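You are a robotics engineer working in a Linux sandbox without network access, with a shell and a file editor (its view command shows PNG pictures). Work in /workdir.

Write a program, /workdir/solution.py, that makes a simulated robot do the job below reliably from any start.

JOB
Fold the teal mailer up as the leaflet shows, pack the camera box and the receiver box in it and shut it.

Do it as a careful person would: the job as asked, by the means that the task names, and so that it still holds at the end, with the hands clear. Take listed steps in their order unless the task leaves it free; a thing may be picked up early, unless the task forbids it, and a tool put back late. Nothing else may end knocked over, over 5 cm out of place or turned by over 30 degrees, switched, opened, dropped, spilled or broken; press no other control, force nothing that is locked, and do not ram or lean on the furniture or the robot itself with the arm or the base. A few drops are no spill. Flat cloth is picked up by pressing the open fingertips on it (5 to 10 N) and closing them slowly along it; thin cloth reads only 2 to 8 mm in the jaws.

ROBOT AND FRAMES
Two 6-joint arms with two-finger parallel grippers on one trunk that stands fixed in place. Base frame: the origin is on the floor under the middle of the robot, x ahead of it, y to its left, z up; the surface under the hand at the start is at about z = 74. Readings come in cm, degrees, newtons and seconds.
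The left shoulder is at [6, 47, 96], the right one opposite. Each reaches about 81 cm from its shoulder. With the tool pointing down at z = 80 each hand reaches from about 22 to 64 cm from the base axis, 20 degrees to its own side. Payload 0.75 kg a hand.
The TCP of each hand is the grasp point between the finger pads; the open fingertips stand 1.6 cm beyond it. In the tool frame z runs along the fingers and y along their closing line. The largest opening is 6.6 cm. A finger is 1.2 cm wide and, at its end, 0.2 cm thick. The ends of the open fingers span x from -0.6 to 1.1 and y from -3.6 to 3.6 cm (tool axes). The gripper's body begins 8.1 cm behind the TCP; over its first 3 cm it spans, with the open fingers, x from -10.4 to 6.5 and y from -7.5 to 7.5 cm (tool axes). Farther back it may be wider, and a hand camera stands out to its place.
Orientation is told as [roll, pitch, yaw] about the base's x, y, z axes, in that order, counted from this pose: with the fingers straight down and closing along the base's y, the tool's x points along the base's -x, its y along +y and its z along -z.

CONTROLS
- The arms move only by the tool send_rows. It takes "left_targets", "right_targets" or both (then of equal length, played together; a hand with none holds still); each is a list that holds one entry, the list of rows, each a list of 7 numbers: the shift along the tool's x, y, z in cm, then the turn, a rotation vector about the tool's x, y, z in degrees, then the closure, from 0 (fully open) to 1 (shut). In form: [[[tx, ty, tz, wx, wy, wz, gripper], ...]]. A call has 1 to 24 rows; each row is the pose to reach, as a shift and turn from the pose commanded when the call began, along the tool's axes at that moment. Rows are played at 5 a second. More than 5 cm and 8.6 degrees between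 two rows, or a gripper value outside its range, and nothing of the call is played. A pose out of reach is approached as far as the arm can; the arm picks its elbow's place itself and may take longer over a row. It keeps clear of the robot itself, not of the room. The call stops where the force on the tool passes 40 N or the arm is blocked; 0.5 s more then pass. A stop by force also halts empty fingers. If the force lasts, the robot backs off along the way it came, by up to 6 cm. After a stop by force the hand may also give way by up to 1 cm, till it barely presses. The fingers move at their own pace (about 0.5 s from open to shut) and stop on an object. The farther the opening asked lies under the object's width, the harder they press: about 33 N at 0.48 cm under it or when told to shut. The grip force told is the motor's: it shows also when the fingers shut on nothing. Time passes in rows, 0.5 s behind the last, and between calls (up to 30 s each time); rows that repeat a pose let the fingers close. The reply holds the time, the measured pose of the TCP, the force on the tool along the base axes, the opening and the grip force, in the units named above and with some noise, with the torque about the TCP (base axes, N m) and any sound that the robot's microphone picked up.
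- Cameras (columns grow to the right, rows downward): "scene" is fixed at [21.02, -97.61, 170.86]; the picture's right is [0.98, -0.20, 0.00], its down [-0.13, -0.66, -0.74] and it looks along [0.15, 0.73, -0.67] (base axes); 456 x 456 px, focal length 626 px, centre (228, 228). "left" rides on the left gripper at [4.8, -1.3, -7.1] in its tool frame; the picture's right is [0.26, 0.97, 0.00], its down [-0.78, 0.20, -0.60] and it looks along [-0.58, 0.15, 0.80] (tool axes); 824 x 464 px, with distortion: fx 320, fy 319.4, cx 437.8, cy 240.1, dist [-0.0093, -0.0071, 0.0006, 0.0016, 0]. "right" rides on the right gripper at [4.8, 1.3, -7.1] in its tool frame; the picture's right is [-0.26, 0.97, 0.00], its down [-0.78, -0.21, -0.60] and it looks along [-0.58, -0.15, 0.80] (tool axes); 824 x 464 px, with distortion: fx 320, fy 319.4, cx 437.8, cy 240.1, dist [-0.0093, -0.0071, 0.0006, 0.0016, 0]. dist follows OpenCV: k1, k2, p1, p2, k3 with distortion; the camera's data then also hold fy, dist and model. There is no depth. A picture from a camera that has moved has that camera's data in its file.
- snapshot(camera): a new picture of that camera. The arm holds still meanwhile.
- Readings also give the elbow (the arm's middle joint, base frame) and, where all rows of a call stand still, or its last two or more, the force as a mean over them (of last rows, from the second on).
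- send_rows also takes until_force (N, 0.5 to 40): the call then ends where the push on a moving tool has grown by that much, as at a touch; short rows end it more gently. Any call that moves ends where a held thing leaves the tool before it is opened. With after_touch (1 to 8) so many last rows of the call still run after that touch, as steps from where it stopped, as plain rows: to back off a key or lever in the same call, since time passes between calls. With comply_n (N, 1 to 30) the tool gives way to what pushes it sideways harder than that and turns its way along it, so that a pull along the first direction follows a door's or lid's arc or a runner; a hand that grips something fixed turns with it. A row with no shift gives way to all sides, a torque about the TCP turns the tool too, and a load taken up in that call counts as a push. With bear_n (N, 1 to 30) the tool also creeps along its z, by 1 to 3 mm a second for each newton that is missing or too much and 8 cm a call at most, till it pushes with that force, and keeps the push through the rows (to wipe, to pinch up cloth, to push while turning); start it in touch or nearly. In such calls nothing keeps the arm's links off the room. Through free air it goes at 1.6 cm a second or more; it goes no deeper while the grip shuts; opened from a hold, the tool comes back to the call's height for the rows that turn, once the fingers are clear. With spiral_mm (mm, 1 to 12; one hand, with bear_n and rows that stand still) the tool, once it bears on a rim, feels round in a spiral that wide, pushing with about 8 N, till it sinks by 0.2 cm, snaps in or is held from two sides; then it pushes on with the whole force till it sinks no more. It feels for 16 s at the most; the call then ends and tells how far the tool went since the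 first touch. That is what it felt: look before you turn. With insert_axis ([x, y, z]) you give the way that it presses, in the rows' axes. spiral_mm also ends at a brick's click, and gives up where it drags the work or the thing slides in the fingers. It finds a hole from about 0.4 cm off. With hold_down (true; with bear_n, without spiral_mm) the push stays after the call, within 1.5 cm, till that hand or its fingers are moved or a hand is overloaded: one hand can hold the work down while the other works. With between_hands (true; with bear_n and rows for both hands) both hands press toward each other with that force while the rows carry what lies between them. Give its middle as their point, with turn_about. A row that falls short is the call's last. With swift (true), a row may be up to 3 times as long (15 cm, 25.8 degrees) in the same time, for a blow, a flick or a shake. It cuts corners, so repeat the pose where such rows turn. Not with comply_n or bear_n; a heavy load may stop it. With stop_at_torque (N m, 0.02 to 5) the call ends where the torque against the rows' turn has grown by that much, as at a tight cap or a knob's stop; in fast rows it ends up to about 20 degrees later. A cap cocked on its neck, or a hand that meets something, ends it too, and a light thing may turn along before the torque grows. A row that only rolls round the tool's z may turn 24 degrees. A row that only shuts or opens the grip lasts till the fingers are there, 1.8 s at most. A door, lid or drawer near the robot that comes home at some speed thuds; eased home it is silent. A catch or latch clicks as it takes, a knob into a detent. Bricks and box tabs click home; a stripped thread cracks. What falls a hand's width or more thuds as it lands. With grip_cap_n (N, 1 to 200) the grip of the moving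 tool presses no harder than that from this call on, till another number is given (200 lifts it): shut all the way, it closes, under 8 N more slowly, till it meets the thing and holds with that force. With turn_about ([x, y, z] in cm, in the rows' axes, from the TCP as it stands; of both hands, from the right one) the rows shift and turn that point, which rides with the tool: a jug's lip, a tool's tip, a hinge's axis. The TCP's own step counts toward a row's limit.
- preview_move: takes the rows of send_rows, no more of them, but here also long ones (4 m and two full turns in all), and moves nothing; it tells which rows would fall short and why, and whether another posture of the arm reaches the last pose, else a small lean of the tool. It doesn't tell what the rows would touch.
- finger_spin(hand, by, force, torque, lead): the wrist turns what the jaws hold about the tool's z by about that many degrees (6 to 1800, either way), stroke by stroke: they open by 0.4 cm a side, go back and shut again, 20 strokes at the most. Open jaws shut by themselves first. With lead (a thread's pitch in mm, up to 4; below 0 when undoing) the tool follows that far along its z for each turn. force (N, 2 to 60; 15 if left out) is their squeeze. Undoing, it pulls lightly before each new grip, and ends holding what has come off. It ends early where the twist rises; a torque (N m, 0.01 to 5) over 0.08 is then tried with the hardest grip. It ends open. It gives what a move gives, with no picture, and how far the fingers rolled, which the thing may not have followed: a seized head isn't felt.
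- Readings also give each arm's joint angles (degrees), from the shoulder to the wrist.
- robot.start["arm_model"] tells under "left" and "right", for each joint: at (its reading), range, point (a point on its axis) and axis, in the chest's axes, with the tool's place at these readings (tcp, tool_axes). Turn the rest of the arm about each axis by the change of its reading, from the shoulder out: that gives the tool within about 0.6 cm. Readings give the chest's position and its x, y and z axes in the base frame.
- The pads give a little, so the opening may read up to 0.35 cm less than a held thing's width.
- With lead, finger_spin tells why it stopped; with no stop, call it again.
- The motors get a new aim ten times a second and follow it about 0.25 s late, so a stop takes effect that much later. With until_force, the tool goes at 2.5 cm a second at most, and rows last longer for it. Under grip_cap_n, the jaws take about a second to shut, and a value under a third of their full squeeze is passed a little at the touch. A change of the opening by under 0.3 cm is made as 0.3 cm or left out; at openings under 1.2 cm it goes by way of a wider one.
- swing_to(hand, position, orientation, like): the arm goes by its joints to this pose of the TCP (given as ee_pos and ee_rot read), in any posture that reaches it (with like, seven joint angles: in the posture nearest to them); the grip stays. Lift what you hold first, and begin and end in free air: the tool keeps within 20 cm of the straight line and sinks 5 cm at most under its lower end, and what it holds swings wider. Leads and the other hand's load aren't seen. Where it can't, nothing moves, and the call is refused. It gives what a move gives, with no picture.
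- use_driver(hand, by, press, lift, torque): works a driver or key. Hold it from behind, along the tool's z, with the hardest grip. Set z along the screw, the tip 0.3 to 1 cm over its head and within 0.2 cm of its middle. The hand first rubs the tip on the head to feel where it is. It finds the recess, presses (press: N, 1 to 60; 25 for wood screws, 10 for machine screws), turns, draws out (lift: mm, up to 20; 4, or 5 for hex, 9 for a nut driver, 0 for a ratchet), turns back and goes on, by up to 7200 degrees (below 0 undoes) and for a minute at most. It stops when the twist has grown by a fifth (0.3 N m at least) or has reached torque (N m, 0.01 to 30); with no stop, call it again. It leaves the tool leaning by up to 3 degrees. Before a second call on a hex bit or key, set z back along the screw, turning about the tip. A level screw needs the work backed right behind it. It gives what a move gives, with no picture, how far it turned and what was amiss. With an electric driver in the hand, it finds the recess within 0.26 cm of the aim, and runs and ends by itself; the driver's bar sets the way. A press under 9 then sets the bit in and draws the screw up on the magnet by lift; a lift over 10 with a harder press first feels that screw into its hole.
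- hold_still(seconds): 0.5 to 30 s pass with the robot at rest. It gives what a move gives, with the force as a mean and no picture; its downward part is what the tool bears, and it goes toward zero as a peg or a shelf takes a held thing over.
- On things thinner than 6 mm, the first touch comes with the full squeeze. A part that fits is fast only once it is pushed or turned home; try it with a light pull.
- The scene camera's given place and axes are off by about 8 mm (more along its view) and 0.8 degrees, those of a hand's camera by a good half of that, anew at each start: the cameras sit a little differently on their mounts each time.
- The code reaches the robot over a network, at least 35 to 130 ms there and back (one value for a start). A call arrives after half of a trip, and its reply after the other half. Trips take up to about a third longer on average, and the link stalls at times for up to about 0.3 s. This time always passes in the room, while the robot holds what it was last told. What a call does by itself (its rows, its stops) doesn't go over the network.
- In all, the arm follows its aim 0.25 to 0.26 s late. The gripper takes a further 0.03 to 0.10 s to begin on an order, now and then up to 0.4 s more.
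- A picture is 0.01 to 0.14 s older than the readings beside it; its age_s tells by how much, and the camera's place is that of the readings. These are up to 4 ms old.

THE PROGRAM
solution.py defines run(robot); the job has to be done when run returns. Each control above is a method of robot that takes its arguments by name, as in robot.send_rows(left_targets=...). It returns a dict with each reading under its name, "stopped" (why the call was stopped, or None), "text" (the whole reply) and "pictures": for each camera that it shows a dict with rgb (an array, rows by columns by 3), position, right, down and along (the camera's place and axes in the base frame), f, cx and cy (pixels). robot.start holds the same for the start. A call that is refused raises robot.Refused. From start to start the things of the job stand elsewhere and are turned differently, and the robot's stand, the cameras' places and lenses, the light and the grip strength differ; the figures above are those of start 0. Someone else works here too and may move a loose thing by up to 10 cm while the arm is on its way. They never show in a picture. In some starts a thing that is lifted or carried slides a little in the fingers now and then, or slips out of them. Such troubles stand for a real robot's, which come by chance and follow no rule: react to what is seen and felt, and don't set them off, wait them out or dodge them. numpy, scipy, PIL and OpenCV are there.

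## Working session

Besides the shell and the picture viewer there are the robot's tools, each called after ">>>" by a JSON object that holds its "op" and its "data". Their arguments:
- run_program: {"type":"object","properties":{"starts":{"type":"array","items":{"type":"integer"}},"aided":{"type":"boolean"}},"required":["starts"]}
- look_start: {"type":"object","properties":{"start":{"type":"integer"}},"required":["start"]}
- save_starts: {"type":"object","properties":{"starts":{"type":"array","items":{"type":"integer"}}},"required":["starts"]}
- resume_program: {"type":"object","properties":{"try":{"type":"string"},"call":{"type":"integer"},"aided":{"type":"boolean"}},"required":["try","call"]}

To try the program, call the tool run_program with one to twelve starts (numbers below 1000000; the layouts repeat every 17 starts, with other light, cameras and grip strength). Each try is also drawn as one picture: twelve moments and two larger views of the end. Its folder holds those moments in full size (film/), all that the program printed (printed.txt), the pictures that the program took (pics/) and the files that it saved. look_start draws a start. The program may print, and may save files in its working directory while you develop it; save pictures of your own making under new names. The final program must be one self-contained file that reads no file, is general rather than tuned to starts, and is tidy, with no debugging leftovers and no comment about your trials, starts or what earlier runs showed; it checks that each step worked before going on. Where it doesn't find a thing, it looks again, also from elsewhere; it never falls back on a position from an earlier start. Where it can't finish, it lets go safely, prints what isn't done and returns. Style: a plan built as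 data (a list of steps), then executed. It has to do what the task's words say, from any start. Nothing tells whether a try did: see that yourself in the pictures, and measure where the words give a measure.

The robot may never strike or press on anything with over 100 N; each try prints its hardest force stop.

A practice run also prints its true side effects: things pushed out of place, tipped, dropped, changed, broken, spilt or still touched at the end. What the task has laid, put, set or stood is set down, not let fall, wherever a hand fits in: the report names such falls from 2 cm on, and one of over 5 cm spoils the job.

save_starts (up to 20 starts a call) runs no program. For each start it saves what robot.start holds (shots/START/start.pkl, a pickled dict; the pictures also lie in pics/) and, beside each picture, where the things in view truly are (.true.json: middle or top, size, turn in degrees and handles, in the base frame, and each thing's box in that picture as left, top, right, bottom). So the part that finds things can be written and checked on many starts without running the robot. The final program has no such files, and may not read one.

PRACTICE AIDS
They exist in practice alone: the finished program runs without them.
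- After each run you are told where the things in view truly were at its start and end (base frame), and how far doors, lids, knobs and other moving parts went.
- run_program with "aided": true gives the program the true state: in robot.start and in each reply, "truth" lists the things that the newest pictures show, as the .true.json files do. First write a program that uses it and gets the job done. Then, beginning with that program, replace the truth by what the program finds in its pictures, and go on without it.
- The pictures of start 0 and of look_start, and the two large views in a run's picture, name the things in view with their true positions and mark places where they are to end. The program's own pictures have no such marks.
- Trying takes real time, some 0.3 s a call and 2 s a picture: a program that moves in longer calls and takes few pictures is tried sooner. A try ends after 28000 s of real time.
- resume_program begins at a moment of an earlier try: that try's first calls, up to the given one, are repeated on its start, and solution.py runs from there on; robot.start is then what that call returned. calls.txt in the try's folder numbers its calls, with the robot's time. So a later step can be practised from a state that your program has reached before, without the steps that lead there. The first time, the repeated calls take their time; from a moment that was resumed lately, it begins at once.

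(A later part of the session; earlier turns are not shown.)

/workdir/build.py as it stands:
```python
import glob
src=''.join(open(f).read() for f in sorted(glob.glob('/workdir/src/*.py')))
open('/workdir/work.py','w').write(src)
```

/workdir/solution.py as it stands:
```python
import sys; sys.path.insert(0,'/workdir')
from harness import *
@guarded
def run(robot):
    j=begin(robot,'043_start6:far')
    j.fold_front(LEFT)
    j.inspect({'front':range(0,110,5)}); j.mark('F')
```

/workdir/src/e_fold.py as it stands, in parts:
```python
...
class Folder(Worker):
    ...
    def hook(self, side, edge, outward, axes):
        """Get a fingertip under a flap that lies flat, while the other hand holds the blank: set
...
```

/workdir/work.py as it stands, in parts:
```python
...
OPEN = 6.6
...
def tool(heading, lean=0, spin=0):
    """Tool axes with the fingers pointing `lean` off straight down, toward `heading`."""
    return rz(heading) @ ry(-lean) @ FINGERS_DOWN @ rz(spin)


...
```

```bash
cd /workdir; cat src/b_model.py src/d_job.py src/e_fold.py
```

```text
# ------------------------------------------------------------------------------ the mailer

CARD = 0.3


def arc(x, y, radius, start, end, count):
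    return [(x + radius * cos(a), y + radius * sin(a)) for a in np.linspace(start, end, count)]


def mirrored(half):
    return half + [(x, -y) for x, y in reversed(half)]


# A panel of the flat blank: its parent, a point on its crease, the crease's axis, its outline.
Panel = namedtuple("Panel", "parent pivot axis outline")


def blank_panels():
    panels = {
        "floor": Panel(None, (0, 0), EZ, mirrored([(-5.65, 9.33), (5.65, 9.33)])),
        "front": Panel("floor", (-5.65, 0), EY,
                       mirrored(arc(-11.9, 0, 1, 15, 90, 4) + [(-11.9, 8.97), (-5.65, 8.97)])),
        "back": Panel("floor", (5.65, 0), -EY, mirrored([(5.65, 8.97), (11.95, 8.97)])),
        "lid": Panel("back", (11.95, 0), -EY, mirrored([(11.95, 8.2), (23.0, 8.2)])),
        "tuck": Panel("lid", (23.0, 0), -EY, mirrored([(23.0, 7.7)] + arc(26.55, 5.7, 2, 90, 0, 4))),
    }
    ear = [(5.97, 8.97), (6.03, 13.6), (6.3, 14.15), (10.25, 14.15), (11.55, 11.7), (11.7, 8.97)]
    wing = [(12.1, 8.2), (12.6, 9.75), (13.55, 11.15), (15.05, 12.5), (16.8, 13.55), (20.4, 13.55), (22.15, 8.2)]
    for side in (LEFT, RIGHT):
        for name, parent, crease, outline in (
                ("front ear", "front", 9.0, [(-x, y) for x, y in ear]),
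                ("back ear", "back", 9.0, ear),
                ("wing", "lid", 8.17, wing),
                ("outer", "floor", 9.33, [(-5.8, 9.33), (-5.8, 15.63), (5.8, 15.63), (5.8, 9.33)]),
                ("top", ("outer", side), 15.63, [(-5.33, 15.63), (-5.33, 16.3), (5.33, 16.3), (5.33, 15.63)]),
                ("inner", ("top", side), 16.3, [(-5.33, 16.3), (-5.13, 22.43), (5.13, 22.43), (5.33, 16.3)])):
            panels[name, side] = Panel(parent, (0, side * crease), side * EX, [(x, side * y) for x, y in outline])
    return panels


PANELS = blank_panels()


class Mailer:
    """Where the mailer lies (x, y, yaw) and how far each panel is folded."""

    def __init__(self, place, folds=None):
        self.place = np.array(place, float)
        self.folds = {name: 0.0 for name in PANELS} if folds is None else dict(folds)

    @property
    def axes(self):
        return rz(self.place[2])

    def to_base(self, points):
        return np.asarray(points, float) @ self.axes.T + vec(*self.place[:2], TABLE)

    def from_base(self, points):
        return (np.asarray(points, float) - vec(*self.place[:2], TABLE)) @ self.axes

    def frames(self):
        """For each panel, the turn and shift that take the flat blank's points to the base frame."""
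        frames = {None: (self.axes, vec(*self.place[:2], TABLE))}
        for name, panel in PANELS.items():
            axes, origin = frames[panel.parent]
            pivot, index = vec(*panel.pivot, CARD / 2), int(np.abs(panel.axis).argmax())
            folded = axes @ axis_turn(index, panel.axis[index] * self.folds[name])
            frames[name] = folded, origin + (axes - folded) @ pivot
        return frames


def edge_samples(outline, step=0.6, margin=0.3):
    """Points along an outline, and the outward normal at each."""
    corners = np.array(outline, float)
    following = np.roll(corners, -1, 0)
    sense = np.sign((corners[:, 0] * following[:, 1] - corners[:, 1] * following[:, 0]).sum())
    points, normals = [], []
    for a, b in zip(corners, following):
        length = np.linalg.norm(b - a)
        count = int((length - 2 * margin) / step + 1) if length > 2 * margin else 0
        along = (b - a) / length
        for k in range(count):
            points.append((a + b) / 2 + along * step * (k - (count - 1) / 2))
            normals.append(sense * vec(along[1], -along[0]))
    return np.array(points), np.array(normals)


def all_edges():
    """Samples of all panels' outlines: the panel of each, its point and its normal in the flat blank."""
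    samples = [edge_samples(panel.outline) for panel in PANELS.values()]
    owners = np.concatenate([[index] * len(points) for index, (points, _) in enumerate(samples)])
    return (owners, *(np.pad(np.concatenate(part), ((0, 0), (0, 1))) for part in zip(*samples)))


def panel_map():
    """The flat blank as a raster of millimetres that holds each panel's number, from 1 on."""
    raster = np.zeros((601, 601), np.uint8)
    for index, panel in enumerate(PANELS.values()):
        cv2.fillPoly(raster, [np.round(10 * np.array(panel.outline)[:, ::-1] + 300).astype(np.int32)], index + 1)
    return raster


EDGE_OWNER, EDGE_POINT, EDGE_NORMAL = all_edges()
PANEL_MAP = panel_map()


# ------------------------------------------------------------------------- moving and looking

REST = vec(25, -30, 122, 0, 88, 0)
LOOK = vec(48, -10, 105, 0, 68, 0)
SURVEY = [vec(21, 26, 95, 21, 61, -116), vec(17, 16, 130, 80, 63, -43), vec(57, -10, 135, -50, 40, -12),
          vec(62, 44, 57, -11, 84, 33), vec(69, 27, 81, -15, 57, 113), vec(46, 5, 113, 2, 66, -29)]


def goal(point, axes, opening=None, tip=TIP, push=(0, 0, 0)):
    return Goal(np.array(point, float), axes, opening, np.array(tip, float), np.array(push, float))


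def lowest_tip(axes, y=0.0):
    """The end of the fingertip at `y` on the closing line that touches the table first."""
    return TIP + vec(-0.5 * np.clip(axes[2, 0] / 0.05, -1, 1), y, 0)


class Worker:
    """Moves and looks.  Goals are written for the left hand in the mailer frame, and are
    mirrored for the right hand."""

    def __init__(self, robot):
        self.robot, self.body = robot, Body(robot)
        self.arms = self.body.arms
        self.mailer = self.scene_error = None

    def placed(self, side, local):
        mirror, axes = np.diag([1.0, side, 1.0]), self.mailer.axes
        return Goal(self.mailer.to_base(mirror @ local.point), axes @ mirror @ local.axes @ mirror,
                    local.opening, mirror @ local.tip, axes @ mirror @ local.push)

    def go(self, side, *goals, **options):
        self.body.move({self.arms[side]: [self.placed(side, g) for g in goals]}, **options)

    def tip_at(self, side, tip=TIP):
        mirror = vec(1, side, 1)
        return mirror * self.mailer.from_base(self.arms[side].at(mirror * tip))

    def approach(self, goals, above=6.0):
        """Bring each hand in `goals` through free air over its goal, and down to it exactly."""
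        targets = {self.arms[side]: self.placed(side, local) for side, local in goals.items()}
        opening = next(iter(goals.values())).opening
        self.body.sweep({arm: arm.solve(g.point + above * EZ - g.axes @ g.tip, g.axes)
                         for arm, g in targets.items()}, opening)
        self.body.move({arm: [g] for arm, g in targets.items()}, dwell=1)
        self.body.settle(*targets)

    def rise(self, *sides, by=(0, 0, 7), opening=None):
        """Ease off any push, then move the hands by a step in the mailer frame."""
        eased = {self.arms[side]: self.arms[side].aimed()._replace(push=np.zeros(3)) for side in sides}
        self.body.move({arm: [g, g._replace(point=g.point + self.mailer.axes @ (vec(1, arm.side, 1) * by),
                                            opening=opening)] for arm, g in eased.items()})

    def rest(self, *sides):
        self.body.sweep({self.arms[side]: REST for side in sides or self.arms})

    def hand_view(self, side):
        arm = self.arms[side]
        return View(self.robot.snapshot(camera=arm.name)["pictures"][arm.name], arm)

    def scene_view(self):
        view = View(self.robot.snapshot(camera="scene")["pictures"]["scene"])
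        if self.scene_error is not None:
            view.origin, view.axes = view.moved(self.scene_error)
        return view

    def look(self, *sides, unsure=()):
        """Update the mailer's state from the hand cameras, as the hands stand."""
        self.robot.hold_still(seconds=0.5)
        self.views = [self.hand_view(side) for side in sides or self.arms]
        self.mailer, support = track(self.views, self.mailer, unsure)
        return support

    def inspect(self, unsure=()):
        """Draw both hands back and look at the mailer from either side."""
        self.body.sweep({arm: LOOK for arm in self.arms.values()}, OPEN)
        return self.look(unsure=unsure)

    def survey(self):
        """Find the flat blank, and use it as the target to calibrate arms and cameras."""
        for arm in self.arms.values():
            self.body.anchor(arm)
        self.rest()
        self.mailer = Mailer(find_blank(self.scene_view())[0])
        shots = {}
        for side, arm in self.arms.items():
            shots[arm] = []
            for joints in SURVEY:
                self.body.sweep({arm: joints}, OPEN)
                self.robot.hold_still(seconds=0.5)
                view = self.hand_view(side)
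                rough = Mailer(find_blank(view, self.mailer.place, 6, 10)[0])
                shots[arm].append((view, locate_camera(view, rough)[1]))
            self.rest(side)
        error = calibrate(shots, self.mailer)
        self.scene_error = locate_camera(self.scene_view(), self.mailer)[0]
        return error


# ------------------------------------------------------------------------------------ folding

class Folder(Worker):

    def press(self, goals, force=10, opening=0):
        """Pin the card to the table with the fingertips, at (x, y, axes) for each side."""
        down = {side: goal((x, y, CARD), axes, opening, lowest_tip(axes)) for side, (x, y, axes) in goals.items()}
        self.approach({side: g._replace(point=g.point + 1.2 * EZ) for side, g in down.items()})
        self.body.move({self.arms[side]: [self.placed(side, g), self.placed(side, g._replace(push=-force * EZ))]
                        for side, g in down.items()}, step=0.5)

    def hook(self, side, edge, outward, axes):
        """Get a fingertip under a flap that lies flat, while the other hand holds the blank: set
        it on the table, push it against the flap's edge, and rise, so that the edge comes along."""
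        outward = vec(*outward, 0)
        pad = TIP + np.sign(axes[:, 1] @ outward) * OPEN / 2 * EY
        level = 0.2 * abs(axes[2, 1])

        def at(gap, height, press=0.0, shove=0.0):
            return goal(vec(*edge, level + height) + gap * outward, axes, OPEN, pad, -press * EZ - shove * outward)

        self.approach({side: at(0.6, 1)})
        self.go(side, at(0.4, 0), at(0.4, 0, 5), step=0.4, dwell=1)
        level = np.clip(self.tip_at(side, pad)[2], level - 0.3, level + 0.3)
        self.note("down", side, pad)
        self.go(side, at(0.4, 0, 3), at(-0.5, 0, 3, 3), at(-0.5, 0, 2, 3), at(-0.5, 0, 1, 3), at(-0.5, 0, 0, 3), step=0.25, dwell=1)
        self.note("at", side, pad)
        self.go(side, at(-0.6, 0.5, 0, 3), at(-0.9, 1.3), step=0.12, dwell=1)
        self.note("hooked", side, pad)
        return pad

    def slide(self, place, spot=(-2.5, 13.5), force=8, twist=10):
        """Pin both outer walls and slide the blank to a new place."""
        def upright(side):
            reach = self.mailer.to_base((spot[0], side * spot[1], 0)) - self.arms[side].shoulder
            lean = np.degrees(np.arcsin(np.clip((np.hypot(*reach[:2]) - 53) / 20, 0, 0.7)))
            return tool(side * (bearing(reach) - self.mailer.place[2]), lean, side * bearing(reach) + twist)

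        self.press({side: (*spot, upright(side)) for side in self.arms}, force)
        start, paths = self.mailer.place.copy(), {side: [] for side in self.arms}
        way = np.array(place) - start
        for share in np.linspace(0, 1, 3 + int(max(np.hypot(*way[:2]) / 0.7, abs(way[2]) / 2.5))):
            self.mailer.place = start + share * way
            for side, path in paths.items():
                axes = upright(side)
                path.append(self.placed(side, goal((*spot, CARD), axes, 0, lowest_tip(axes), -force * EZ)))
        for path in paths.values():
            for k in range(1, len(path)):
                heading = path[k].point - path[k - 1].point
                path[k] = path[k]._replace(push=path[k].push + 0.6 * force * heading / (np.linalg.norm(heading) + 0.01))
        self.body.move({self.arms[side]: path for side, path in paths.items()}, dwell=1)
        self.note("slid", LEFT), self.note("slid", RIGHT)
        self.rise(LEFT, RIGHT)

    def hold(self, side, x, y, axes):
        self.press({side: (x, y, axes)})

    def fold_back(self, side):
        """Pinch the peeled back ear and crease the back wall far over by it, so that it springs
        back to upright."""
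        hinge, pad = vec(5.65, 0, CARD / 2), TIP + OPEN / 2 * EY

        def pinching(angle, opening=0.0, back=0.0):
            ear = rx(np.interp(angle, (0, 70, 105, 140), (58, 14, -35, -76)))
            axes = ry(-angle) @ ear @ rz(-32) @ tool(-90, 90, -90)
            point = hinge + ry(-angle) @ (vec(3, 9, 0) + ear @ vec(0, 2.2, 0))
            return goal(point - back * axes[:, 2], axes, opening, TIP + max(opening - 0.8, 0) / 2 * EY)

        def under(y, height):
            return goal((9, y, height), tool(-90, 48, -90), OPEN, pad)

        self.hold(-side, -2.5, 6, tool(-90, 10))
        self.hook(side, (8.6, 14.15), (0, 1), tool(-90, 35, -90))
        self.go(side, under(12.3, 1.6), step=0.5, dwell=1)
        self.note("in", side, pad)
        self.mailer.folds["back ear", side] = 58
        self.go(side, pinching(0, OPEN), step=0.7, dwell=1)
        self.note("open", side, pad)
        self.go(side, pinching(0, 0.8), pinching(0), step=0.4, dwell=2)
        self.note("shut", side)
        self.rise(-side)
        self.rest(-side)
        last = 0
        for end in (15, 30, 60, 90, 120, 145, 160, 168):
            self.mailer.folds["back"] = end
            self.go(side, *[pinching(a) for a in np.arange(end, last, -5)[::-1]], dwell=1)
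            self.note("up %d" % end, side)
            last = end
        self.mailer.folds["back"] = 85
        self.go(side, *[pinching(a) for a in range(165, 84, -5)], dwell=1)
        self.note("back", side)
        self.go(side, pinching(85)._replace(opening=2.5), pinching(85, back=7)._replace(opening=2.5))
        self.note("off", side)

    def fold_front(self, side):
        """Hook the peeled front wall and crease it far over, so that it springs back to upright."""
        hinge = vec(-5.65, 6.5, CARD / 2)

        def pushing(angle, radius=4.8):
            axes, opening = tool(0, 22, -80), np.interp(angle, (30, 80), (OPEN, 2.8))
            return goal(hinge + ry(angle) @ vec(-radius, 0, 0), axes, opening, TIP - np.sign(axes[0, 1]) * opening / 2 * EY)

        self.hold(-side, 0.8, 7.5, tool(-45, 16, 135))
        self.hook(side, (-11.9, 6.5), (-1, 0), tool(0, 22, -80))
        last = 15
        for end in (25, 50, 90, 110, 130, 140, 150, 160, 168):
            self.go(side, *[pushing(a) for a in np.arange(end, last, -8)[::-1]], dwell=1)
            self.note("up %d" % end, side, pushing(end).tip)
            last = end
            if end == 110:
                self.rise(-side, by=(0, 1, 8))
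                self.rise(-side, by=(0, 14, 2))
        self.go(side, *[pushing(a) for a in range(160, 59, -10)])
        self.rise(side)
        self.note("off")

    def note(self, *a):
        pass
```

```bash
cd /workdir; cat src/c_vision.py; cat harness.py; cat sim.py; cat o.sh; cat opt.py; cat t6.py
```

```text
# ------------------------------------------------------------------------------------ vision

class View:
    """A picture, what its colours say, and where its camera is."""

    def __init__(self, picture, arm=None):
        self.lens = (picture["f"], picture.get("fy", picture["f"]), picture["cx"] - 0.5, picture["cy"] - 0.5)
        self.distortion = picture.get("dist", np.zeros(5))
        self.origin = np.array(picture["position"], float)
        self.axes = np.array([picture["right"], picture["down"], picture["along"]], float).T
        if arm:
            axes = self.axes @ arm.mount[1].T
            self.joints = arm.invert(self.origin - axes @ arm.mount[0], axes)
            self.origin, self.axes = arm.camera_pose(self.joints)
        self.rgb = cv2.GaussianBlur(np.asarray(picture["rgb"], np.float32), (0, 0), 0.7)
        red, green, blue = cv2.split(self.rgb)
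        self.light = self.rgb.mean(2)
        self.tint = green - red
        teal = (self.tint > 0.3 * self.light) & (self.tint > 14) & (blue - red > 0.5 * self.tint) & (blue < 1.35 * green)
        plain = (self.tint < 0.15 * self.light) & (self.light > 85)
        self.evidence = teal.astype(np.float32) - plain

    def project(self, points, pose=None):
        origin, axes = pose or (self.origin, self.axes)
        local = (np.asarray(points, float) - origin) @ axes
        depth = np.maximum(local[..., 2], 1e-3)
        x, y = local[..., 0] / depth, local[..., 1] / depth
        k1, k2, p1, p2, k3 = self.distortion
        r = np.minimum(x * x + y * y, 4)
        gain = 1 + k1 * r + k2 * r ** 2 + k3 * r ** 3
        x, y = (x * gain + 2 * p1 * x * y + p2 * (r + 2 * x * x), y * gain + p1 * (r + 2 * y * y) + 2 * p2 * x * y)
        fx, fy, cx, cy = self.lens
        return np.stack([fx * x + cx, fy * y + cy], -1)

    def rays(self, pixels, pose=None):
        fx, fy, cx, cy = self.lens
        flat = cv2.undistortPoints(np.array(pixels, float).reshape(-1, 1, 2), np.array([[fx, 0, cx], [0, fy, cy], [0, 0, 1]]),
                                   np.array(self.distortion, float))[:, 0]
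        return np.c_[flat, np.ones(len(flat))] @ (pose[1] if pose else self.axes).T

    def moved(self, error):
        """The camera's pose after a shift and a turn in its own axes."""
        return self.origin + self.axes @ error[:3], self.axes @ turn(error[3:])


def sample(image, pixels):
    pixels = np.clip(pixels, -9999, 9999).astype(np.float32)
    return cv2.remap(image, pixels[..., 0], pixels[..., 1], cv2.INTER_LINEAR)


def stack_frames(mailer):
    frames = mailer.frames()
    return np.array([frames[name][0] for name in PANELS]), np.array([frames[name][1] for name in PANELS])


def place_points(mailer, owners, points):
    axes, origins = stack_frames(mailer)
    return np.einsum("nij,nj->ni", axes[owners], points) + origins[owners]


def covered(mailer, origin, rays):
    """Which rays from `origin` meet the mailer."""
    turns, origins = stack_frames(mailer)
    starts = np.einsum("pi,pij->pj", origin - origins, turns) - CARD / 2 * EZ
    ways = rays @ turns
    depth = -starts[:, None, 2] / (ways[..., 2] + 1e-9)
    cells = np.clip(10 * (starts[:, None, :2] + depth[..., None] * ways[..., :2]) + 300.5, 0, 600).astype(int)
    return ((PANEL_MAP[cells[..., 0], cells[..., 1]] == np.arange(1, len(turns) + 1)[:, None]) & (depth > 0)).any(0)


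# Edge samples of the mailer matched in a picture: their panels, their points in the flat blank,
# the pixels where they were found and the edges' normals there.
Matches = namedtuple("Matches", "owners points pixels normals")


def match_outline(view, mailer, reach, pose=None):
    """Look for the step from teal to table within `reach` pixels of each edge of the silhouette."""
    origin, axes = pose or (view.origin, view.axes)
    turns, origins = stack_frames(mailer)
    inside_seen = ((origin - origins) * turns[:, :, 2]).sum(1) > CARD / 2
    flat = EDGE_POINT + np.outer(inside_seen[EDGE_OWNER] * CARD, EZ)
    points, outward, along = (place_points(mailer, EDGE_OWNER, flat + 0.05 * step)
                              for step in (0, EDGE_NORMAL, np.cross(EDGE_NORMAL, EZ)))
    pixels = view.project(points, pose)
    normals = (view.project(along, pose) - pixels)[:, ::-1] * vec(-1, 1)
    normals /= np.linalg.norm(normals, axis=1)[:, None] + 1e-9
    normals *= np.sign(((view.project(outward, pose) - pixels) * normals).sum(1))[:, None]
    steps = np.arange(-reach - 5, reach + 5.1, 0.5)
    lines = pixels[:, None] + normals[:, None] * steps[None, :, None]
    tint, evidence = sample(view.tint, lines), sample(view.evidence, lines)
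    drop = tint[:, 8:-12] - tint[:, 12:-8]
    score = np.where((evidence[:, 4:-16] > 0.5) & (evidence[:, 20:] < -0.5), drop, 0)
    rows = np.arange(len(points))
    best = np.argmax(score * np.exp(-0.5 * (steps[10:-10] / reach) ** 2), 1).clip(1, drop.shape[1] - 2)
    a, b, c = drop[rows, best - 1], drop[rows, best], drop[rows, best + 1]
    found = steps[10:-10][best] + 0.5 * np.clip(0.5 * (a - c) / np.minimum(a - 2 * b + c, -1e-3), -1, 1)
    depth = (points - origin) @ axes[:, 2]
    good = (score[rows, best] > 6) & (depth > 2)
    for gap in (0.3, 0.6):
        probes = pixels + normals * (gap * view.lens[0] / np.maximum(depth, 2))[:, None]
        good &= ~covered(mailer, origin, view.rays(np.clip(probes, -200, 1200), pose))
    return Matches(EDGE_OWNER[good], flat[good], (pixels + normals * found[:, None])[good], normals[good])


def misfit(view, matches, points, pose=None):
    """How many pixels each matched edge lies from where `points` would show."""
    return ((view.project(points, pose) - matches.pixels) * matches.normals).sum(1)


def find_blank(view, centre=(36, 0, 0), shift=24, yaw=90, cell=0.5):
    """The best place of the flat blank near `centre`, and the share of its area that confirms it."""
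    half = 32
    span = np.arange(-shift - half, shift + half + cell / 2, cell)
    x, y = np.meshgrid(centre[0] + span, centre[1] + span, indexing="ij")
    grid = np.stack([x, y, np.full_like(x, TABLE + CARD)], -1)
    ground = sample(view.evidence, view.project(grid)) * ((grid - view.origin) @ view.axes[:, 2] > 2)
    size, best = int(2 * half / cell) + 1, (-np.inf, None)
    for angle in centre[2] + np.arange(-yaw, yaw + 1, 2):
        shape = np.zeros((size, size), np.uint8)
        for panel in PANELS.values():
            corners = (np.array(panel.outline) @ rz(angle)[:2, :2].T + half)[:, ::-1] / cell
            cv2.fillPoly(shape, [np.round(corners * 16).astype(np.int32)], 1, shift=4)
        rim = cv2.dilate(shape, np.ones((9, 9), np.uint8)) - shape
        scores = cv2.matchTemplate(ground.astype(np.float32), shape.astype(np.float32) - rim, cv2.TM_CCORR)
        i, j = np.unravel_index(scores.argmax(), scores.shape)
        if scores[i, j] / (shape.sum() + rim.sum()) > best[0]:
            best = (scores[i, j] / (shape.sum() + rim.sum()),
                    vec(centre[0] - shift + i * cell, centre[1] - shift + j * cell, angle))
    return best[1], best[0]


def locate_camera(view, mailer, start=np.zeros(6), reaches=(24, 12, 6, 3, 3)):
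    """The correction of the camera's pose that fits the mailer's outline, and the matches."""
    error = start
    for reach in reaches:
        matches = match_outline(view, mailer, reach, view.moved(error))
        points = place_points(mailer, matches.owners, matches.points)
        if len(points) < 25:
            return None, None
        error, _ = robust_fit(lambda e: misfit(view, matches, points, view.moved(e)),
                              error, start, [2] * 3 + [3] * 3, reach / 3)
    if np.median(np.abs(misfit(view, matches, points, view.moved(error)))) > 0.8:
        return None, None
    return error, matches


def track(views, mailer, unsure=(), steps=(2, 1, 0.5)):
    """Fit the mailer's place and folds to the views.  `unsure` maps panels to the angles worth trying.

    Returns the fitted mailer and the number of edge samples that confirm it."""
    grids = []
    for view in views:
        pixels = np.stack(np.meshgrid(*(np.arange(4, size, 8) for size in view.tint.shape[::-1])), -1).reshape(-1, 2)
        weights = view.evidence[pixels[:, 1], pixels[:, 0]]
        grids.append((view.origin, view.rays(pixels[weights != 0]), weights[weights != 0]))

    def state(x):
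        return Mailer(x[:3], zip(PANELS, x[3:]))

    def overlap(x):
        return sum(weights @ covered(state(x), origin, rays) for origin, rays, weights in grids)

    x, units = np.r_[mailer.place, list(mailer.folds.values())], np.eye(3 + len(PANELS))
    slots = {name: 3 + index for index, name in enumerate(PANELS)}
    for step in steps:
        for name in unsure:
            tries = unsure[name] if step == steps[0] else x[slots[name]] + step * np.arange(-6, 7, 3)
            x = max((x + (angle - x[slots[name]]) * units[slots[name]] for angle in tries), key=overlap)
        best, moves = overlap(x), np.r_[units[:3], -units[:3]] * step * np.r_[1, 1, 3, np.zeros(len(PANELS))]
        for _ in range(12):
            gain, move = max(((overlap(x + move) - best, move) for move in moves), key=lambda pair: pair[0])
            if gain <= 2:
                break
            x, best = x + move, best + gain
    mean = x
    spread = [1, 1, 3] + [5 if name in unsure or mailer.folds[name] else 0.1 for name in PANELS]
    for reach in (10, 5, 3):
        found = [(view, match_outline(view, state(x), reach)) for view in views]

        def residuals(x):
            return np.concatenate([misfit(view, matches, place_points(state(x), matches.owners, matches.points))
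                                   for view, matches in found])

        x, _ = robust_fit(residuals, x, mean, spread, reach / 3, rounds=2)
    x[3:] *= np.array(spread[3:]) > 1
    return state(x), int((np.abs(residuals(x)) < 2).sum())


def fingertip_pixels(views, mount):
    """The two fingertips' corners in pictures of one open hand, whose camera is at `mount`."""
    light = np.percentile([view.rgb.max(2) for view in views], 80, axis=0)
    middle, far = views[0].project([TIP, 100 * EZ], mount)
    dark = ndimage.binary_opening(light < 0.35 * np.median(light[:100]) + 30)
    labels, _ = ndimage.label(dark)
    fingers = np.argwhere(np.isin(labels, labels[-2:][dark[-2:]]))[:, ::-1].astype(float)
    across = (fingers - middle) @ vec(far[1] - middle[1], middle[0] - far[0])
    tips = []
    for half in (fingers[across > 0], fingers[across < 0]):
        distance = np.linalg.norm(half - far, axis=1)
        tips.append(half[distance < distance.min() + 1].mean(0))
    return np.array(tips)


FINGER_CORNERS = np.array([[0.68, -3.33, 1.55], [0.68, 3.33, 1.55]])


def calibrate(shots, mailer):
    """Fit the arms' joint offsets, their cameras' mounts and the blank's place to pictures of it.

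    `shots` lists (view, matches) for each arm.  Returns the typical misfit in pixels."""
    tips = {arm: fingertip_pixels([view for view, _ in own], arm.mount) for arm, own in shots.items()}

    def residuals(x):
        mailer.place, result = x[:3], []
        for (arm, own), values in zip(shots.items(), x[3:].reshape(2, 18)):
            arm.offsets, arm.shift, arm.tool_shift, arm.camera_error = np.split(values, [6, 9, 12])
            result.append((own[0][0].project(FINGER_CORNERS, arm.true_mount()) - tips[arm]).ravel())
            result += [misfit(view, matches, mailer.to_base(matches.points), arm.camera_pose(view.joints)) / 3
                       for view, matches in own if matches is not None]
        return np.concatenate(result)

    mean = np.r_[mailer.place, np.zeros(36)]
    spread = [3, 3, 5] + 2 * ([1, 1, 1, 2.5, 2.5, 2.5] + [0.3] * 3 + [0.1] * 3 + [0.7] * 3 + [0.5] * 3)
    x = mean
    for scale in (20, 5, 1.5, 0.7):
        x, _ = robust_fit(residuals, x, mean, spread, scale, rounds=2)
    return 3 * np.median(np.abs(residuals(x)))
import pickle,sys,os,time,warnings,traceback
warnings.simplefilter('ignore')
import work
from work import *
np.set_printoptions(precision=2,suppress=True,linewidth=200)
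Top=[c for c in vars(work).values() if isinstance(c,type) and issubclass(c,Worker)][-1]
def out(*a):
    with open('out.txt','a') as f: print(*a,file=f)
SH={'left outer wall':'Lo','left wall top':'Lt','left inner wall':'Li','right outer wall':'Ro','right wall top':'Rt','right inner wall':'Ri','left front ear':'LFe','right front ear':'RFe','left back ear':'LBe','right back ear':'RBe','front wall':'F','back wall':'B','lid':'Lid','tuck flap':'T','left lid wing':'Lw','right lid wing':'Rw'}
KEY={'F':'front','B':'back','Lid':'lid','T':'tuck'}
for p,s in (('L',1),('R',-1)): KEY.update({p+k:(n,s) for k,n in dict(o='outer',t='top',i='inner',Fe='front ear',Be='back ear',w='wing').items()})
SHORT={v:k for k,v in KEY.items()}
KNOWN={'stops so far','stopped','text','clock','chest position','chest axes','truth','pictures'}|{h+'_'+k for h in ('left','right') for k in ('ee_pos','ee_rot','force','mean force','torque','gripper_width','finger_force','joint angles','elbow')}
class Proxy:
    def __init__(s,r): s.r=r; s.start=r.start; s.Refused=r.Refused; s.n=0; s.A={}; s.m=None; s.things={}; s.fresh=set(); s.see(r.start); s.job=None
    def see(s,r):
        s.clock=r.get('clock',0); s.fresh=set()
        for t in r.get('truth',[]):
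            if t['name']=='teal mailer': s.m=t
            elif 'now' in t: s.A[SH[t['name'][12:]]]=t['now']; s.fresh.add(SH[t['name'][12:]])
            else: s.things[t['name']]=t
    def __getattr__(s,k):
        def f(**kw):
            r=getattr(s.r,k)(**kw); s.n+=1; s.see(r)
            if k!='preview_move':
              for kk,v in r.items():
                if kk not in KNOWN and 'allow a turn' not in kk and v: out('   NOTE',s.n,kk,':',str(v)[:100])
            if r.get('stopped'): out('   STOP',s.n,r['stopped'])
            if k=='send_rows' and s.job:
                with open('log.pkl','ab') as f: pickle.dump(dict(n=s.n,clock=s.clock,A=dict(s.A),m=s.m,arms={a.name:(a.aim,a.slack,a.trim,a.push,np.delete(r[a.name+'_joint angles'],2),r[a.name+'_force'],a.name+'_targets' in kw) for a in s.job.arms.values()}),f)
            return r
        return f
class Dev(Top):
    last={}
    def note(s,tag,side=None,tip=None):
        p=s.robot; t=''
        if side:
            a=s.arms[side]; r=s.body.reply; M=vec(1,side,1); tip=TIP if tip is None else tip
            t='%s tip%s e%s F%s w%.2f/%.0f'%(a.name[0],np.round(s.tip_at(side,tip),1),np.round(M*(s.mailer.axes.T@(a.at()-a.aimed().point)),1),np.round(M*(s.mailer.axes.T@r[a.name+'_force'])).astype(int),r[a.name+'_gripper_width'],r[a.name+'_finger_force'])
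        now={k:round(v) for k,v in p.A.items()}
        if p.m: now['M']=(*p.m['centre'],p.m['yaw']+90,p.m['tilt'])
        out(p.n,tag,t,' '.join('%s=%s'%(k,str(v).replace(' ','')) for k,v in now.items() if v!=s.last.get(k,0))); s.last=now
    def truth(s):
        """aided: take the mailer's state from the truth"""
        p=s.robot
        if p.m is None: return
        new=vec(*p.m['centre'][:2],p.m['yaw']+90)
        if not hasattr(s,'dtruth'): s.dtruth=s.mailer.place-new
        if np.abs((new+s.dtruth-s.mailer.place)/[1,1,5]).max()>.12: s.mailer.place=new+s.dtruth
        for k,v in p.A.items(): s.mailer.folds[KEY[k]]=v
    def look(s,*sides,**k):
        before=Mailer(s.mailer.place,s.mailer.folds); t=time.process_time(); n=super().look(*sides,**k); p=s.robot
        pickle.dump(dict(mailer=before,k=k,A=dict(p.A),m=p.m,views=[(v.rgb.astype(np.uint8),v.lens,v.distortion,v.origin,v.axes) for v in s.views]),open('look_%d.pkl'%p.n,'wb'))
        tr='' if not p.m else np.round(s.mailer.place-vec(*p.m['centre'][:2],p.m['yaw']+90),1)
        out(p.n,'look',np.round(s.mailer.place,1),'d',tr,'n',n,' '.join('%s=%.0f/%.0f'%(SHORT[k],v,p.A.get(SHORT[k],-99)) for k,v in s.mailer.folds.items() if v),'%.1fs'%(time.process_time()-t))
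        return n
    def mark(s,name):
        s.views=None
        p=s.robot; s.robot=s.body.robot=None
        pickle.dump((s.__dict__,p.n,p.A,p.m,p.things),open('mark_%s.pkl'%name,'wb')); s.robot=s.body.robot=p
        out('MARK',name,'call',p.n,'t=%.0f'%p.clock,' '.join('%s=%.0f'%(k,p.A[k]) for k in SH.values() if abs(p.A.get(k,0))>=1.5))
def begin(robot,mark=None):
    p=Proxy(robot)
    if mark and (robot.start.get('clock',0)>1 or type(robot).__name__=='Fake'):
        run,name=mark.split(':'); j=Dev.__new__(Dev)
        j.__dict__,p.n,p.A,p.m,p.things=pickle.load(open('/workdir/runs/%s/mark_%s.pkl'%(run,name),'rb'))
        j.robot=j.body.robot=p; j.resumed=True; j.body.take(j.body.reply)
    else: j=Dev(p); j.resumed=False
    p.job=j
    if type(robot).__name__=='Fake': robot.attach(j)
    return j
def guarded(f):
    def run(robot):
        try: f(robot)
        except Exception as e:
            if type(robot).__name__=='Fake': raise
            out('EXC',repr(e)[:300],[(x.name,x.lineno) for x in traceback.extract_tb(e.__traceback__)][1:])
    return run
def readlog(f):
    L=[]
    with open(f,'rb') as h:
        while True:
            try: L.append(pickle.load(h))
            except EOFError: return L
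"""offline check: python3 sim.py [x y a]  (runs solution.py with ideal arms; prints tight spots)"""
import sys,os,inspect
from harness import *
def seg(a,b): a,b=vec(*a),vec(*b); return list(np.linspace(a,b,2+int(np.linalg.norm(b-a)/.8)))
def handpts(w):
    P=[];N=[]
    def add(n,p): P.extend(p); N.extend([n]*len(p))
    for sy in (-1,1):
        for x0,x1 in ((-.28,-2.2),(.72,2.6)):
            for y0,y1 in ((w/2,w/2),(w/2+.2,w/2+3)):
                l=seg((x0,sy*y0,1.57),(x1,sy*y1,-6)); add('tip',l[:5]); add('finger',l[5:])
    for x in (-2,2):
        for z in (-6.7,-8.5): add('rail',seg((x,-7.5,z),(x,7.5,z)))
    for y in (-2.3,2.3):
        for z in (-9.5,-14): add('mount',seg((-3,y,z),(-10.4,y,z)))
        add('cam',seg((6.5,y,-7.2),(6.5,y,-10.5))+seg((3,y,-7.2),(6.5,y,-7.2)))
    for a in range(0,360,45): add('wrist',seg((4*cos(a),4*sin(a),-9),(4*cos(a),4*sin(a),-23)))
    return np.array(P),np.array(N)
def paneldist(m,P):
    F=m.frames(); o={}
    for n,pa in PANELS.items():
        L=(P-F[n][1])@F[n][0]; V=np.array(pa.outline); E=np.roll(V,-1,0)-V; D=L[:,None,:2]-V
        t=np.clip((D*E).sum(2)/(E*E).sum(1),0,1); d=np.linalg.norm(D-t[...,None]*E,axis=2).min(1)
        c=((V[:,1]>L[:,1:2])!=((V+E)[:,1]>L[:,1:2]))&(D[...,0]<E[:,0]*D[...,1]/np.where(E[:,1]==0,1e-9,E[:,1]))
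        o[n]=np.hypot(np.where(c.sum(1)%2,0,d),L[:,2]-.15)-.15
    return o
class Fake:
    fake=1
    class Refused(Exception): pass
    def __init__(s,place): s.start=pickle.load(open('/workdir/shots/6/start.pkl','rb')); s.place=place; s.calls=s.rows=0
    def hold_still(s,**k): return {}
    snapshot=hold_still
    def attach(s,j):
        s.j=j; b=j.body; s.start.pop('truth',0); j.robot.m=None
        if j.mailer is None or len(sys.argv)>3: j.mailer=Mailer(s.place)
        def survey():
            j.rest()
            for side,a in j.arms.items():
                for q in SURVEY: b.sweep({a:q},OPEN)
                j.rest(side)
        j.survey=survey; b.anchor=lambda a:None; b.settle=lambda *a,**k:None; b.play=s.play
        j.truth=j.note=j.mark=j.photo=lambda *a,**k:None; j.fake=True
        def look(*sides,unsure=()):
            for n in unsure: j.mailer.folds[n]=float(np.median(unsure[n]))
            return 999
        j.look=look
    def play(s,paths,**kw):
        j=s.j; W={}; s.calls+=1
        def warn(k,v,sg=1):
            if k not in W or sg*v<sg*W[k]: W[k]=v
        for i in range(len(next(iter(paths.values())))):
            s.rows+=1
            for a,path in paths.items():
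                q,a.opening,push=path[i]; h=a.name[0]; old=a.command
                if np.abs(q-a.aim).max()>20: warn(h+' jump',np.abs(q-a.aim).max(),-1)
                a.command=a.command_for(q,push); a.joints=q; a.rounding=0; a.width=a.opening; a.grip=8
                if np.linalg.norm(a.command[0]-old[0])>4.9 or np.linalg.norm(turn_vector(old[1].T@a.command[1]))>8.5: warn(h+' ROW',0)
                if abs(q[4])<13: warn(h+' q4',abs(q[4]))
                m=np.minimum(q-JOINT_RANGE[:,0],JOINT_RANGE[:,1]-q)
                if m.min()<6: warn(h+' lim%d'%m.argmin(),m.min())
                p,R=a.true_pose(q); d=np.linalg.norm(p-20*R[:,2]-a.shoulder)
                if d>57.8: warn(h+' far',d,-1)
                P,N=handpts(a.opening); P=P@R.T+p; body=(N!='tip')&(N!='finger')
                if P[body,2].min()<76.2: warn(h+' table',P[body,2].min()-74)
                dp=np.maximum(P[:,0]-17.5,P[:,2]-83.3).min()
                if dp<1.5: warn(h+' plate',dp)
                if P[:,0].max()>57: warn(h+' leaflet',P[:,0].max(),-1)
                pts=a.chain(q)[0]; P=np.r_[P,[x+4*o for x in seg(pts[2],pts[3])[::3] for o in (EX,-EX,EY,-EY,-EZ)]]; N=np.r_[N,['forearm']*(len(P)-len(N))]
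                for n,dd in paneldist(j.mailer,P).items():
                    dd=np.where(N=='tip',9,dd); k=dd.argmin()
                    if dd[k]<(.5 if N[k]=='finger' else 1.2): warn('%s %s-%s'%(h,N[k],SHORT.get(n,n)),dd[k])
            C=[]
            for a in j.arms.values():
                p,R=a.true_pose(a.aim); C.append(handpts(a.opening)[0][::2]@R.T+p)
            d=np.linalg.norm(C[0][:,None]-C[1],axis=2).min()
            if d<4: warn('hands',d)
        if W: print([f'{f.function}:{f.lineno}' for f in inspect.stack()[2:7] if ('work.py' in f.filename or 'solution' in f.filename) and f.function not in ('go',)][-2:],{k:round(float(v),1) for k,v in W.items()},*[np.round(a.aim).astype(int) for a in paths])
if __name__=='__main__':
    os.makedirs('/tmp/fk',exist_ok=True); os.chdir('/tmp/fk')
    for f in os.listdir('.'): os.remove(f)
    import solution
    F=Fake([float(x) for x in sys.argv[1:4]] or [33.6,1.6,-14]); solution.run(F); print('calls',F.calls,'rows',F.rows)
#!/bin/bash
d=$(ls -d /workdir/runs/* | tail -${2:-1} | head -1); echo $d; cat $d/out.txt | sed 's/\[ */[/g; s/  */ /g' | ${1:-cat}
"""offline: choose tool orientation along a path. best(place,[(point,folds,opening,tipy,soft panels)],side)"""
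from sim import *
import itertools
_st=pickle.load(open('/workdir/shots/6/start.pkl','rb')); ARMS=Body(type('R',(),dict(start=_st))).arms
def score(m,pt,w,tipy,soft,o,side=1,detail=False):
    M=np.diag([1.,side,1]); R=m.axes@M@(o if np.ndim(o)==2 else tool(*o))@M; tip=M@(TIP+vec(0,tipy,0)); p=m.to_base(M@pt)-R@tip; a=ARMS[side]; c={}
    try: q=a.solve(p,R)
    except Trouble: return -9
    c['q4']=(abs(q[4])-10)/5; c['lim']=(np.minimum(q-JOINT_RANGE[:,0],JOINT_RANGE[:,1]-q).min()-3)/4; c['far']=58.8-np.linalg.norm(p-20*R[:,2]-a.shoulder)
    P,N=handpts(w); P=P@R.T+p; body=(N!='tip')&(N!='finger')
    c['table']=P[body,2].min()-75; c['plate']=np.maximum(P[:,0]-17.5,P[:,2]-83.3).min()-.5; c['leaf']=(58+.35*(P[:,2]-74)-P[:,0]).min()
    if min(c.values())<0: return min(c.values())-1
    for n,dd in paneldist(m,P).items():
        c[SHORT.get(n,n)]=min(dd[body].min()-.3,9 if n in soft else 2*dd[N=='finger'].min()-.3)
    return {k:round(float(v),1) for k,v in c.items() if v<2} if detail else min(c.values())
def best(place,steps,H=range(-150,1,15),L=range(10,71,10),S=range(-90,91,30),side=1,cap=2):
    O=list(itertools.product(H,L,S)); Q=Rotation.from_matrix(np.array([tool(*o) for o in O])).as_quat()
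    D=2*np.degrees(np.arccos(np.clip(np.abs(Q@Q.T),0,1))); ms=[Mailer(place,{**Mailer(place).folds,**{KEY[k]:v for k,v in s[1].items()}}) for s in steps]
    C=[np.array([cap-min(cap,score(m,vec(*s[0]),s[2],s[3],[KEY.get(k,k) for k in s[4]],o,side)) for o in O])**2 for m,s in zip(ms,steps)]
    acc=C[0]; back=[]
    for c in C[1:]:
        T=acc[:,None]+(D/40)**2; back.append(T.argmin(0)); acc=T.min(0)+c
    i=[acc.argmin()]
    for b in back[::-1]: i.append(b[i[-1]])
    for m,s,k in zip(ms,steps,i[::-1]): print(np.round(s[0],1),s[1],O[k],score(m,vec(*s[0]),s[2],s[3],[KEY.get(x,x) for x in s[4]],O[k],side,True))
def dp(place,steps,side=1,cap=2):
    """steps: list of lists of (label,folds,point,axes,opening,tipy,soft)"""
    M=np.diag([1.,side,1]); Qs=[];Cs=[]
    for cands in steps:
        q=[];c=[]
        for lab,f,p,ax,w,ty,soft in cands:
            m=Mailer(place); m.folds.update({KEY[k]:v for k,v in f.items()}); soft=[KEY.get(k,k) for k in soft]
            c.append((cap-min(cap,score(m,p,w,ty,soft,ax,side)))**2); R=m.axes@M@ax@M
            try: q.append(ARMS[side].solve(m.to_base(M@p)-R@M@(TIP+vec(0,ty,0)),R))
            except Trouble: q.append(np.zeros(6))
        Qs.append(np.array(q)); Cs.append(np.array(c))
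    acc=Cs[0]; back=[]
    for a,b,c in zip(Qs,Qs[1:],Cs[1:]):
        T=acc[:,None]+((a[:,None]-b)**2).sum(2)/60**2; back.append(T.argmin(0)); acc=T.min(0)+c
    i=[acc.argmin()]
    for b in back[::-1]: i.append(b[i[-1]])
    print('cost %.1f'%acc.min())
    return [(cands[k],Q[k]) for cands,Q,k in zip(steps,Qs,i[::-1])]
def show(place,res,side=1):
    for (lab,f,p,ax,w,ty,soft),q in res:
        m=Mailer(place); m.folds.update({KEY[k]:v for k,v in f.items()})
        print(' ',lab,q.round().astype(int),score(m,p,w,ty,[KEY.get(k,k) for k in soft],ax,side,True))
def static(place,pt,states,w=0,side=1,H=range(-120,31,15),L=range(0,31,10),S=range(-180,180,15),soft=('floor',),n=6):
    ms=[]
    for f in states:
        m=Mailer(place); m.folds.update({KEY[k]:v for k,v in f.items()}); ms.append(m)
    r=sorted(((min(score(m,vec(*pt),w,0,soft,o,side) for m in ms),o) for o in itertools.product(H,L,S)),reverse=True)
    print(pt,[(round(float(s),1),o) for s,o in r[:n]])
from opt import *
h=vec(5.65,0,.15)
for r,y in ((10,6),(12,6)):
    place=(38.5,0,0); O=list(itertools.product(range(-95,-64,10),range(50,91,10),range(-90,91,45)))
    steps=[[((th,o),dict(B=min(th,77)),h+ry(-th)@vec(r,y,.7),tool(*o),0,0,[]) for o in O] for th in (87,70,45)]
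    print(r,y); show(place,dp(place,steps,side=-1),-1)
```

```bash
cd /workdir; python3 - <<'E'
import re
s=open('src/e_fold.py').read()
s=s.replace("self.hook(side, (-11.9, 6.5), (-1, 0), tool(0, 22, -80))","self.hook(side, (-11.9, 6.5), (-1, 0), tool(0, 14, -70))")
s=s.replace("axes, opening = tool(0, 22, -80), np.interp(angle, (30, 80), (OPEN, 2.8))","axes, opening = tool(0, np.interp(angle, (20, 60), (14, 22)), -70), np.interp(angle, (30, 80), (OPEN, 2.8))")
open('src/e_fold.py','w').write(s)
E
python3 build.py; python3 sim.py
```

```text
['fold_front:825', 'run:6'] {'hands': 3.9} [ 68  37  95 -21  43 150]
['fold_front:825', 'run:6'] {'hands': 3.9} [ 67  38  95 -22  42 151]
['fold_front:825', 'run:6'] {'hands': 3.4} [ 66  38  94 -21  42 149]
['fold_front:825', 'run:6'] {'hands': 3.3} [ 66  37  93 -21  44 148]
['fold_front:828', 'run:6'] {'hands': 3.3} [ 65  36  92 -21  45 148]
['fold_front:828', 'run:6'] {'hands': 3.5} [ 66  34  94 -28  45 154]
['fold_front:832', 'run:6'] {'hands': 3.5} [  49   29   93    0   40 -129]
calls 22 rows 169
```

>>> {"op": "resume_program", "data": {"try": "043_start6", "call": 109, "aided": true}}

```text
start 6: the program ran to its end; ended at 233 s after 27 calls; force stops 0; side effects: none; picture: runs/046_start6/film.png
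truly, at the start (base frame, cm): teal mailer middle [33.6, 1.6, 74.1], turned -104.0 degrees; camera box middle [30.4, 32.8, 75.0], turned 107.0 degrees; teal mailer inside top [34.0, 1.5, 74.3], turned -104.0 degrees; receiver box middle [32.2, -37.0, 74.9], turned 0.0 degrees; teal mailer right wall top middle [29.7, -13.9, 74.1], turned to 0.0 degrees (shut 90.0, open 0.0); teal mailer right outer wall middle [30.5, -10.5, 74.1], turned to -0.0 degrees (shut 90.0, open 0.0); teal mailer right inner wall middle [28.8, -17.2, 74.1], turned to 0.0 degrees (shut 90.0, open 0.0); teal mailer right back ear middle [39.2, -11.7, 74.1], turned to 0.0 degrees (shut 90.0, open 0.0); teal mailer right front ear middle [22.4, -7.4, 74.1], turned to -0.0 degrees (shut 90.0, open 0.0); teal mailer left outer wall middle [36.7, 13.7, 74.1], turned to -0.0 degrees (shut 90.0, open 0.0); teal mailer left front ear middle [28.0, 14.9, 74.1], turned to -0.0 degrees (shut 90.0, open 0.0); teal mailer left wall top middle [37.5, 17.1, 74.1], turned to 0.0 degrees (shut 90.0, open 0.0); teal mailer right lid wing middle [48.0, -12.9, 74.1], turned to 0.0 degrees (shut 90.0, open 0.0); teal mailer back wall middle [42.1, -0.6, 74.1], turned to -0.0 degrees (shut 90.0, open 0.0); teal mailer left inner wall middle [38.4, 20.4, 74.1], turned to 0.0 degrees (shut 90.0, open 0.0); teal mailer front wall middle [25.1, 3.8, 74.1], turned to 0.0 degrees (shut 90.0, open 0.0)
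truly, at the end (base frame, cm): teal mailer middle [39.4, 0.1, 74.2], turned -92.0 degrees; camera box middle [30.4, 32.8, 75.0], turned 107.0 degrees; teal mailer inside top [39.8, 0.1, 74.3], turned -92.0 degrees; receiver box middle [32.2, -37.0, 74.9], turned 0.0 degrees; teal mailer right lid wing middle [48.3, -10.8, 85.4], turned to 0.3 degrees (shut 90.0, open 0.0); teal mailer left lid wing middle [49.0, 10.2, 85.4], turned to 1.4 degrees (shut 90.0, open 0.0); teal mailer tuck flap middle [51.1, -0.4, 93.3], turned to -0.0 degrees (shut 90.0, open 0.0); teal mailer right inner wall middle [38.7, -19.3, 74.2], turned to 0.0 degrees (shut 90.0, open 0.0); teal mailer left front ear middle [31.2, 11.9, 74.2], turned to 1.1 degrees (shut 90.0, open 0.0); teal mailer right wall top middle [38.8, -15.9, 74.2], turned to 0.5 degrees (shut 90.0, open 0.0); teal mailer right front ear middle [30.3, -11.1, 74.2], turned to 0.0 degrees (shut 90.0, open 0.0); teal mailer left inner wall middle [40.1, 19.5, 74.3], turned to 0.9 degrees (shut 90.0, open 0.0); teal mailer left wall top middle [40.0, 16.0, 74.2], turned to 0.8 degrees (shut 90.0, open 0.0); teal mailer right outer wall middle [38.9, -12.4, 74.2], turned to 0.0 degrees (shut 90.0, open 0.0); teal mailer right back ear middle [45.7, -11.7, 77.0], turned to -3.5 degrees (shut 90.0, open 0.0); teal mailer left outer wall middle [39.9, 12.6, 74.2], turned to 0.0 degrees (shut 90.0, open 0.0)
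truly, parts that move: teal mailer right wall top turns from 90 (shut) to 0 (open) degrees: 0 at the start, 0 to 0.5 on the way, 0.5 at the end; teal mailer right outer wall turns from 90 (shut) to 0 (open) degrees: -0 at the start, -0 to -0 on the way, 0 at the end; teal mailer right inner wall turns from 90 (shut) to 0 (open) degrees: 0 at the start, 0 to 0 on the way, 0 at the end; teal mailer right back ear turns from 90 (shut) to 0 (open) degrees: 0 at the start, -3.5 to 0 on the way, -3.5 at the end; teal mailer right front ear turns from 90 (shut) to 0 (open) degrees: -0 at the start, -0 to -0 on the way, 0 at the end; teal mailer left outer wall turns from 90 (shut) to 0 (open) degrees: -0 at the start, -0 to 0.1 on the way, 0 at the end; teal mailer left front ear turns from 90 (shut) to 0 (open) degrees: -0 at the start, -0 to 1.1 on the way, 1.1 at the end; teal mailer left wall top turns from 90 (shut) to 0 (open) degrees: 0 at the start, 0 to 0.9 on the way, 0.8 at the end
```

```bash
cd /workdir; ./o.sh
```

```text
/workdir/runs/046_start6
117 down l tip[-12.4 6.2 0.3] e[-0.1 -0.3 0.2] F[-4 6 15] w6.58/0 B=72 Lid=0
118 at l tip[-11.4 6.6 0.3] e[-0. 0.1 -0. ] F[-5 4 2] w6.61/0 M=(39.4,0.1,74.1,-2.0,0)
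119 hooked l tip[-10.9 6.8 1.5] e[0.2 0.3 -0.1] F[2 -2 -5] w6.61/0 
120 up 25 l tip[-10.1 6.8 2. ] e[-0.1 0.2 -0.2] F[1 -3 -4] w6.61/0 
121 up 50 l tip[-8.7 6.7 3.7] e[0.1 0.2 -0.1] F[4 -7 -4] w5.11/0 
122 up 90 l tip[-5.7 6.5 5. ] e[-0. -0. 0.] F[-3 6 1] w2.80/0 LBe=-17
123 up 110 l tip[-4.1 6.6 4.6] e[-0.1 0.1 -0. ] F[-3 6 3] w2.80/0 
126 up 130 l tip[-2.7 6.5 3.9] e[-0.1 0. 0.1] F[-3 6 1] w2.80/0 M=(39.4,0.1,74.2,-2.0,0)
127 up 140 l tip[-2.2 6.5 3.2] e[-0.2 -0. -0. ] F[-2 5 4] w2.80/0 
128 up 150 l tip[-1.6 6.5 2.4] e[-0.1 -0. -0.1] F[-3 5 3] w2.80/0 
129 up 160 l tip[-1.3 6.3 1.7] e[-0.1 -0.2 -0.1] F[-3 4 3] w2.80/0 
130 up 168 l tip[-1.1 6.4 1.1] e[-0.2 -0.1 -0.1] F[-3 6 3] w2.80/0 
132 off 
136 look [38.8 -0. -2.2] d [-0.6 -0.1 -0.2] n 396 F=0/0 B=71/72 Lid=1/0 LBe=-18/-17 0.3s
MARK F call 136 t=0 LBe=-17 RBe=-4 B=72
```

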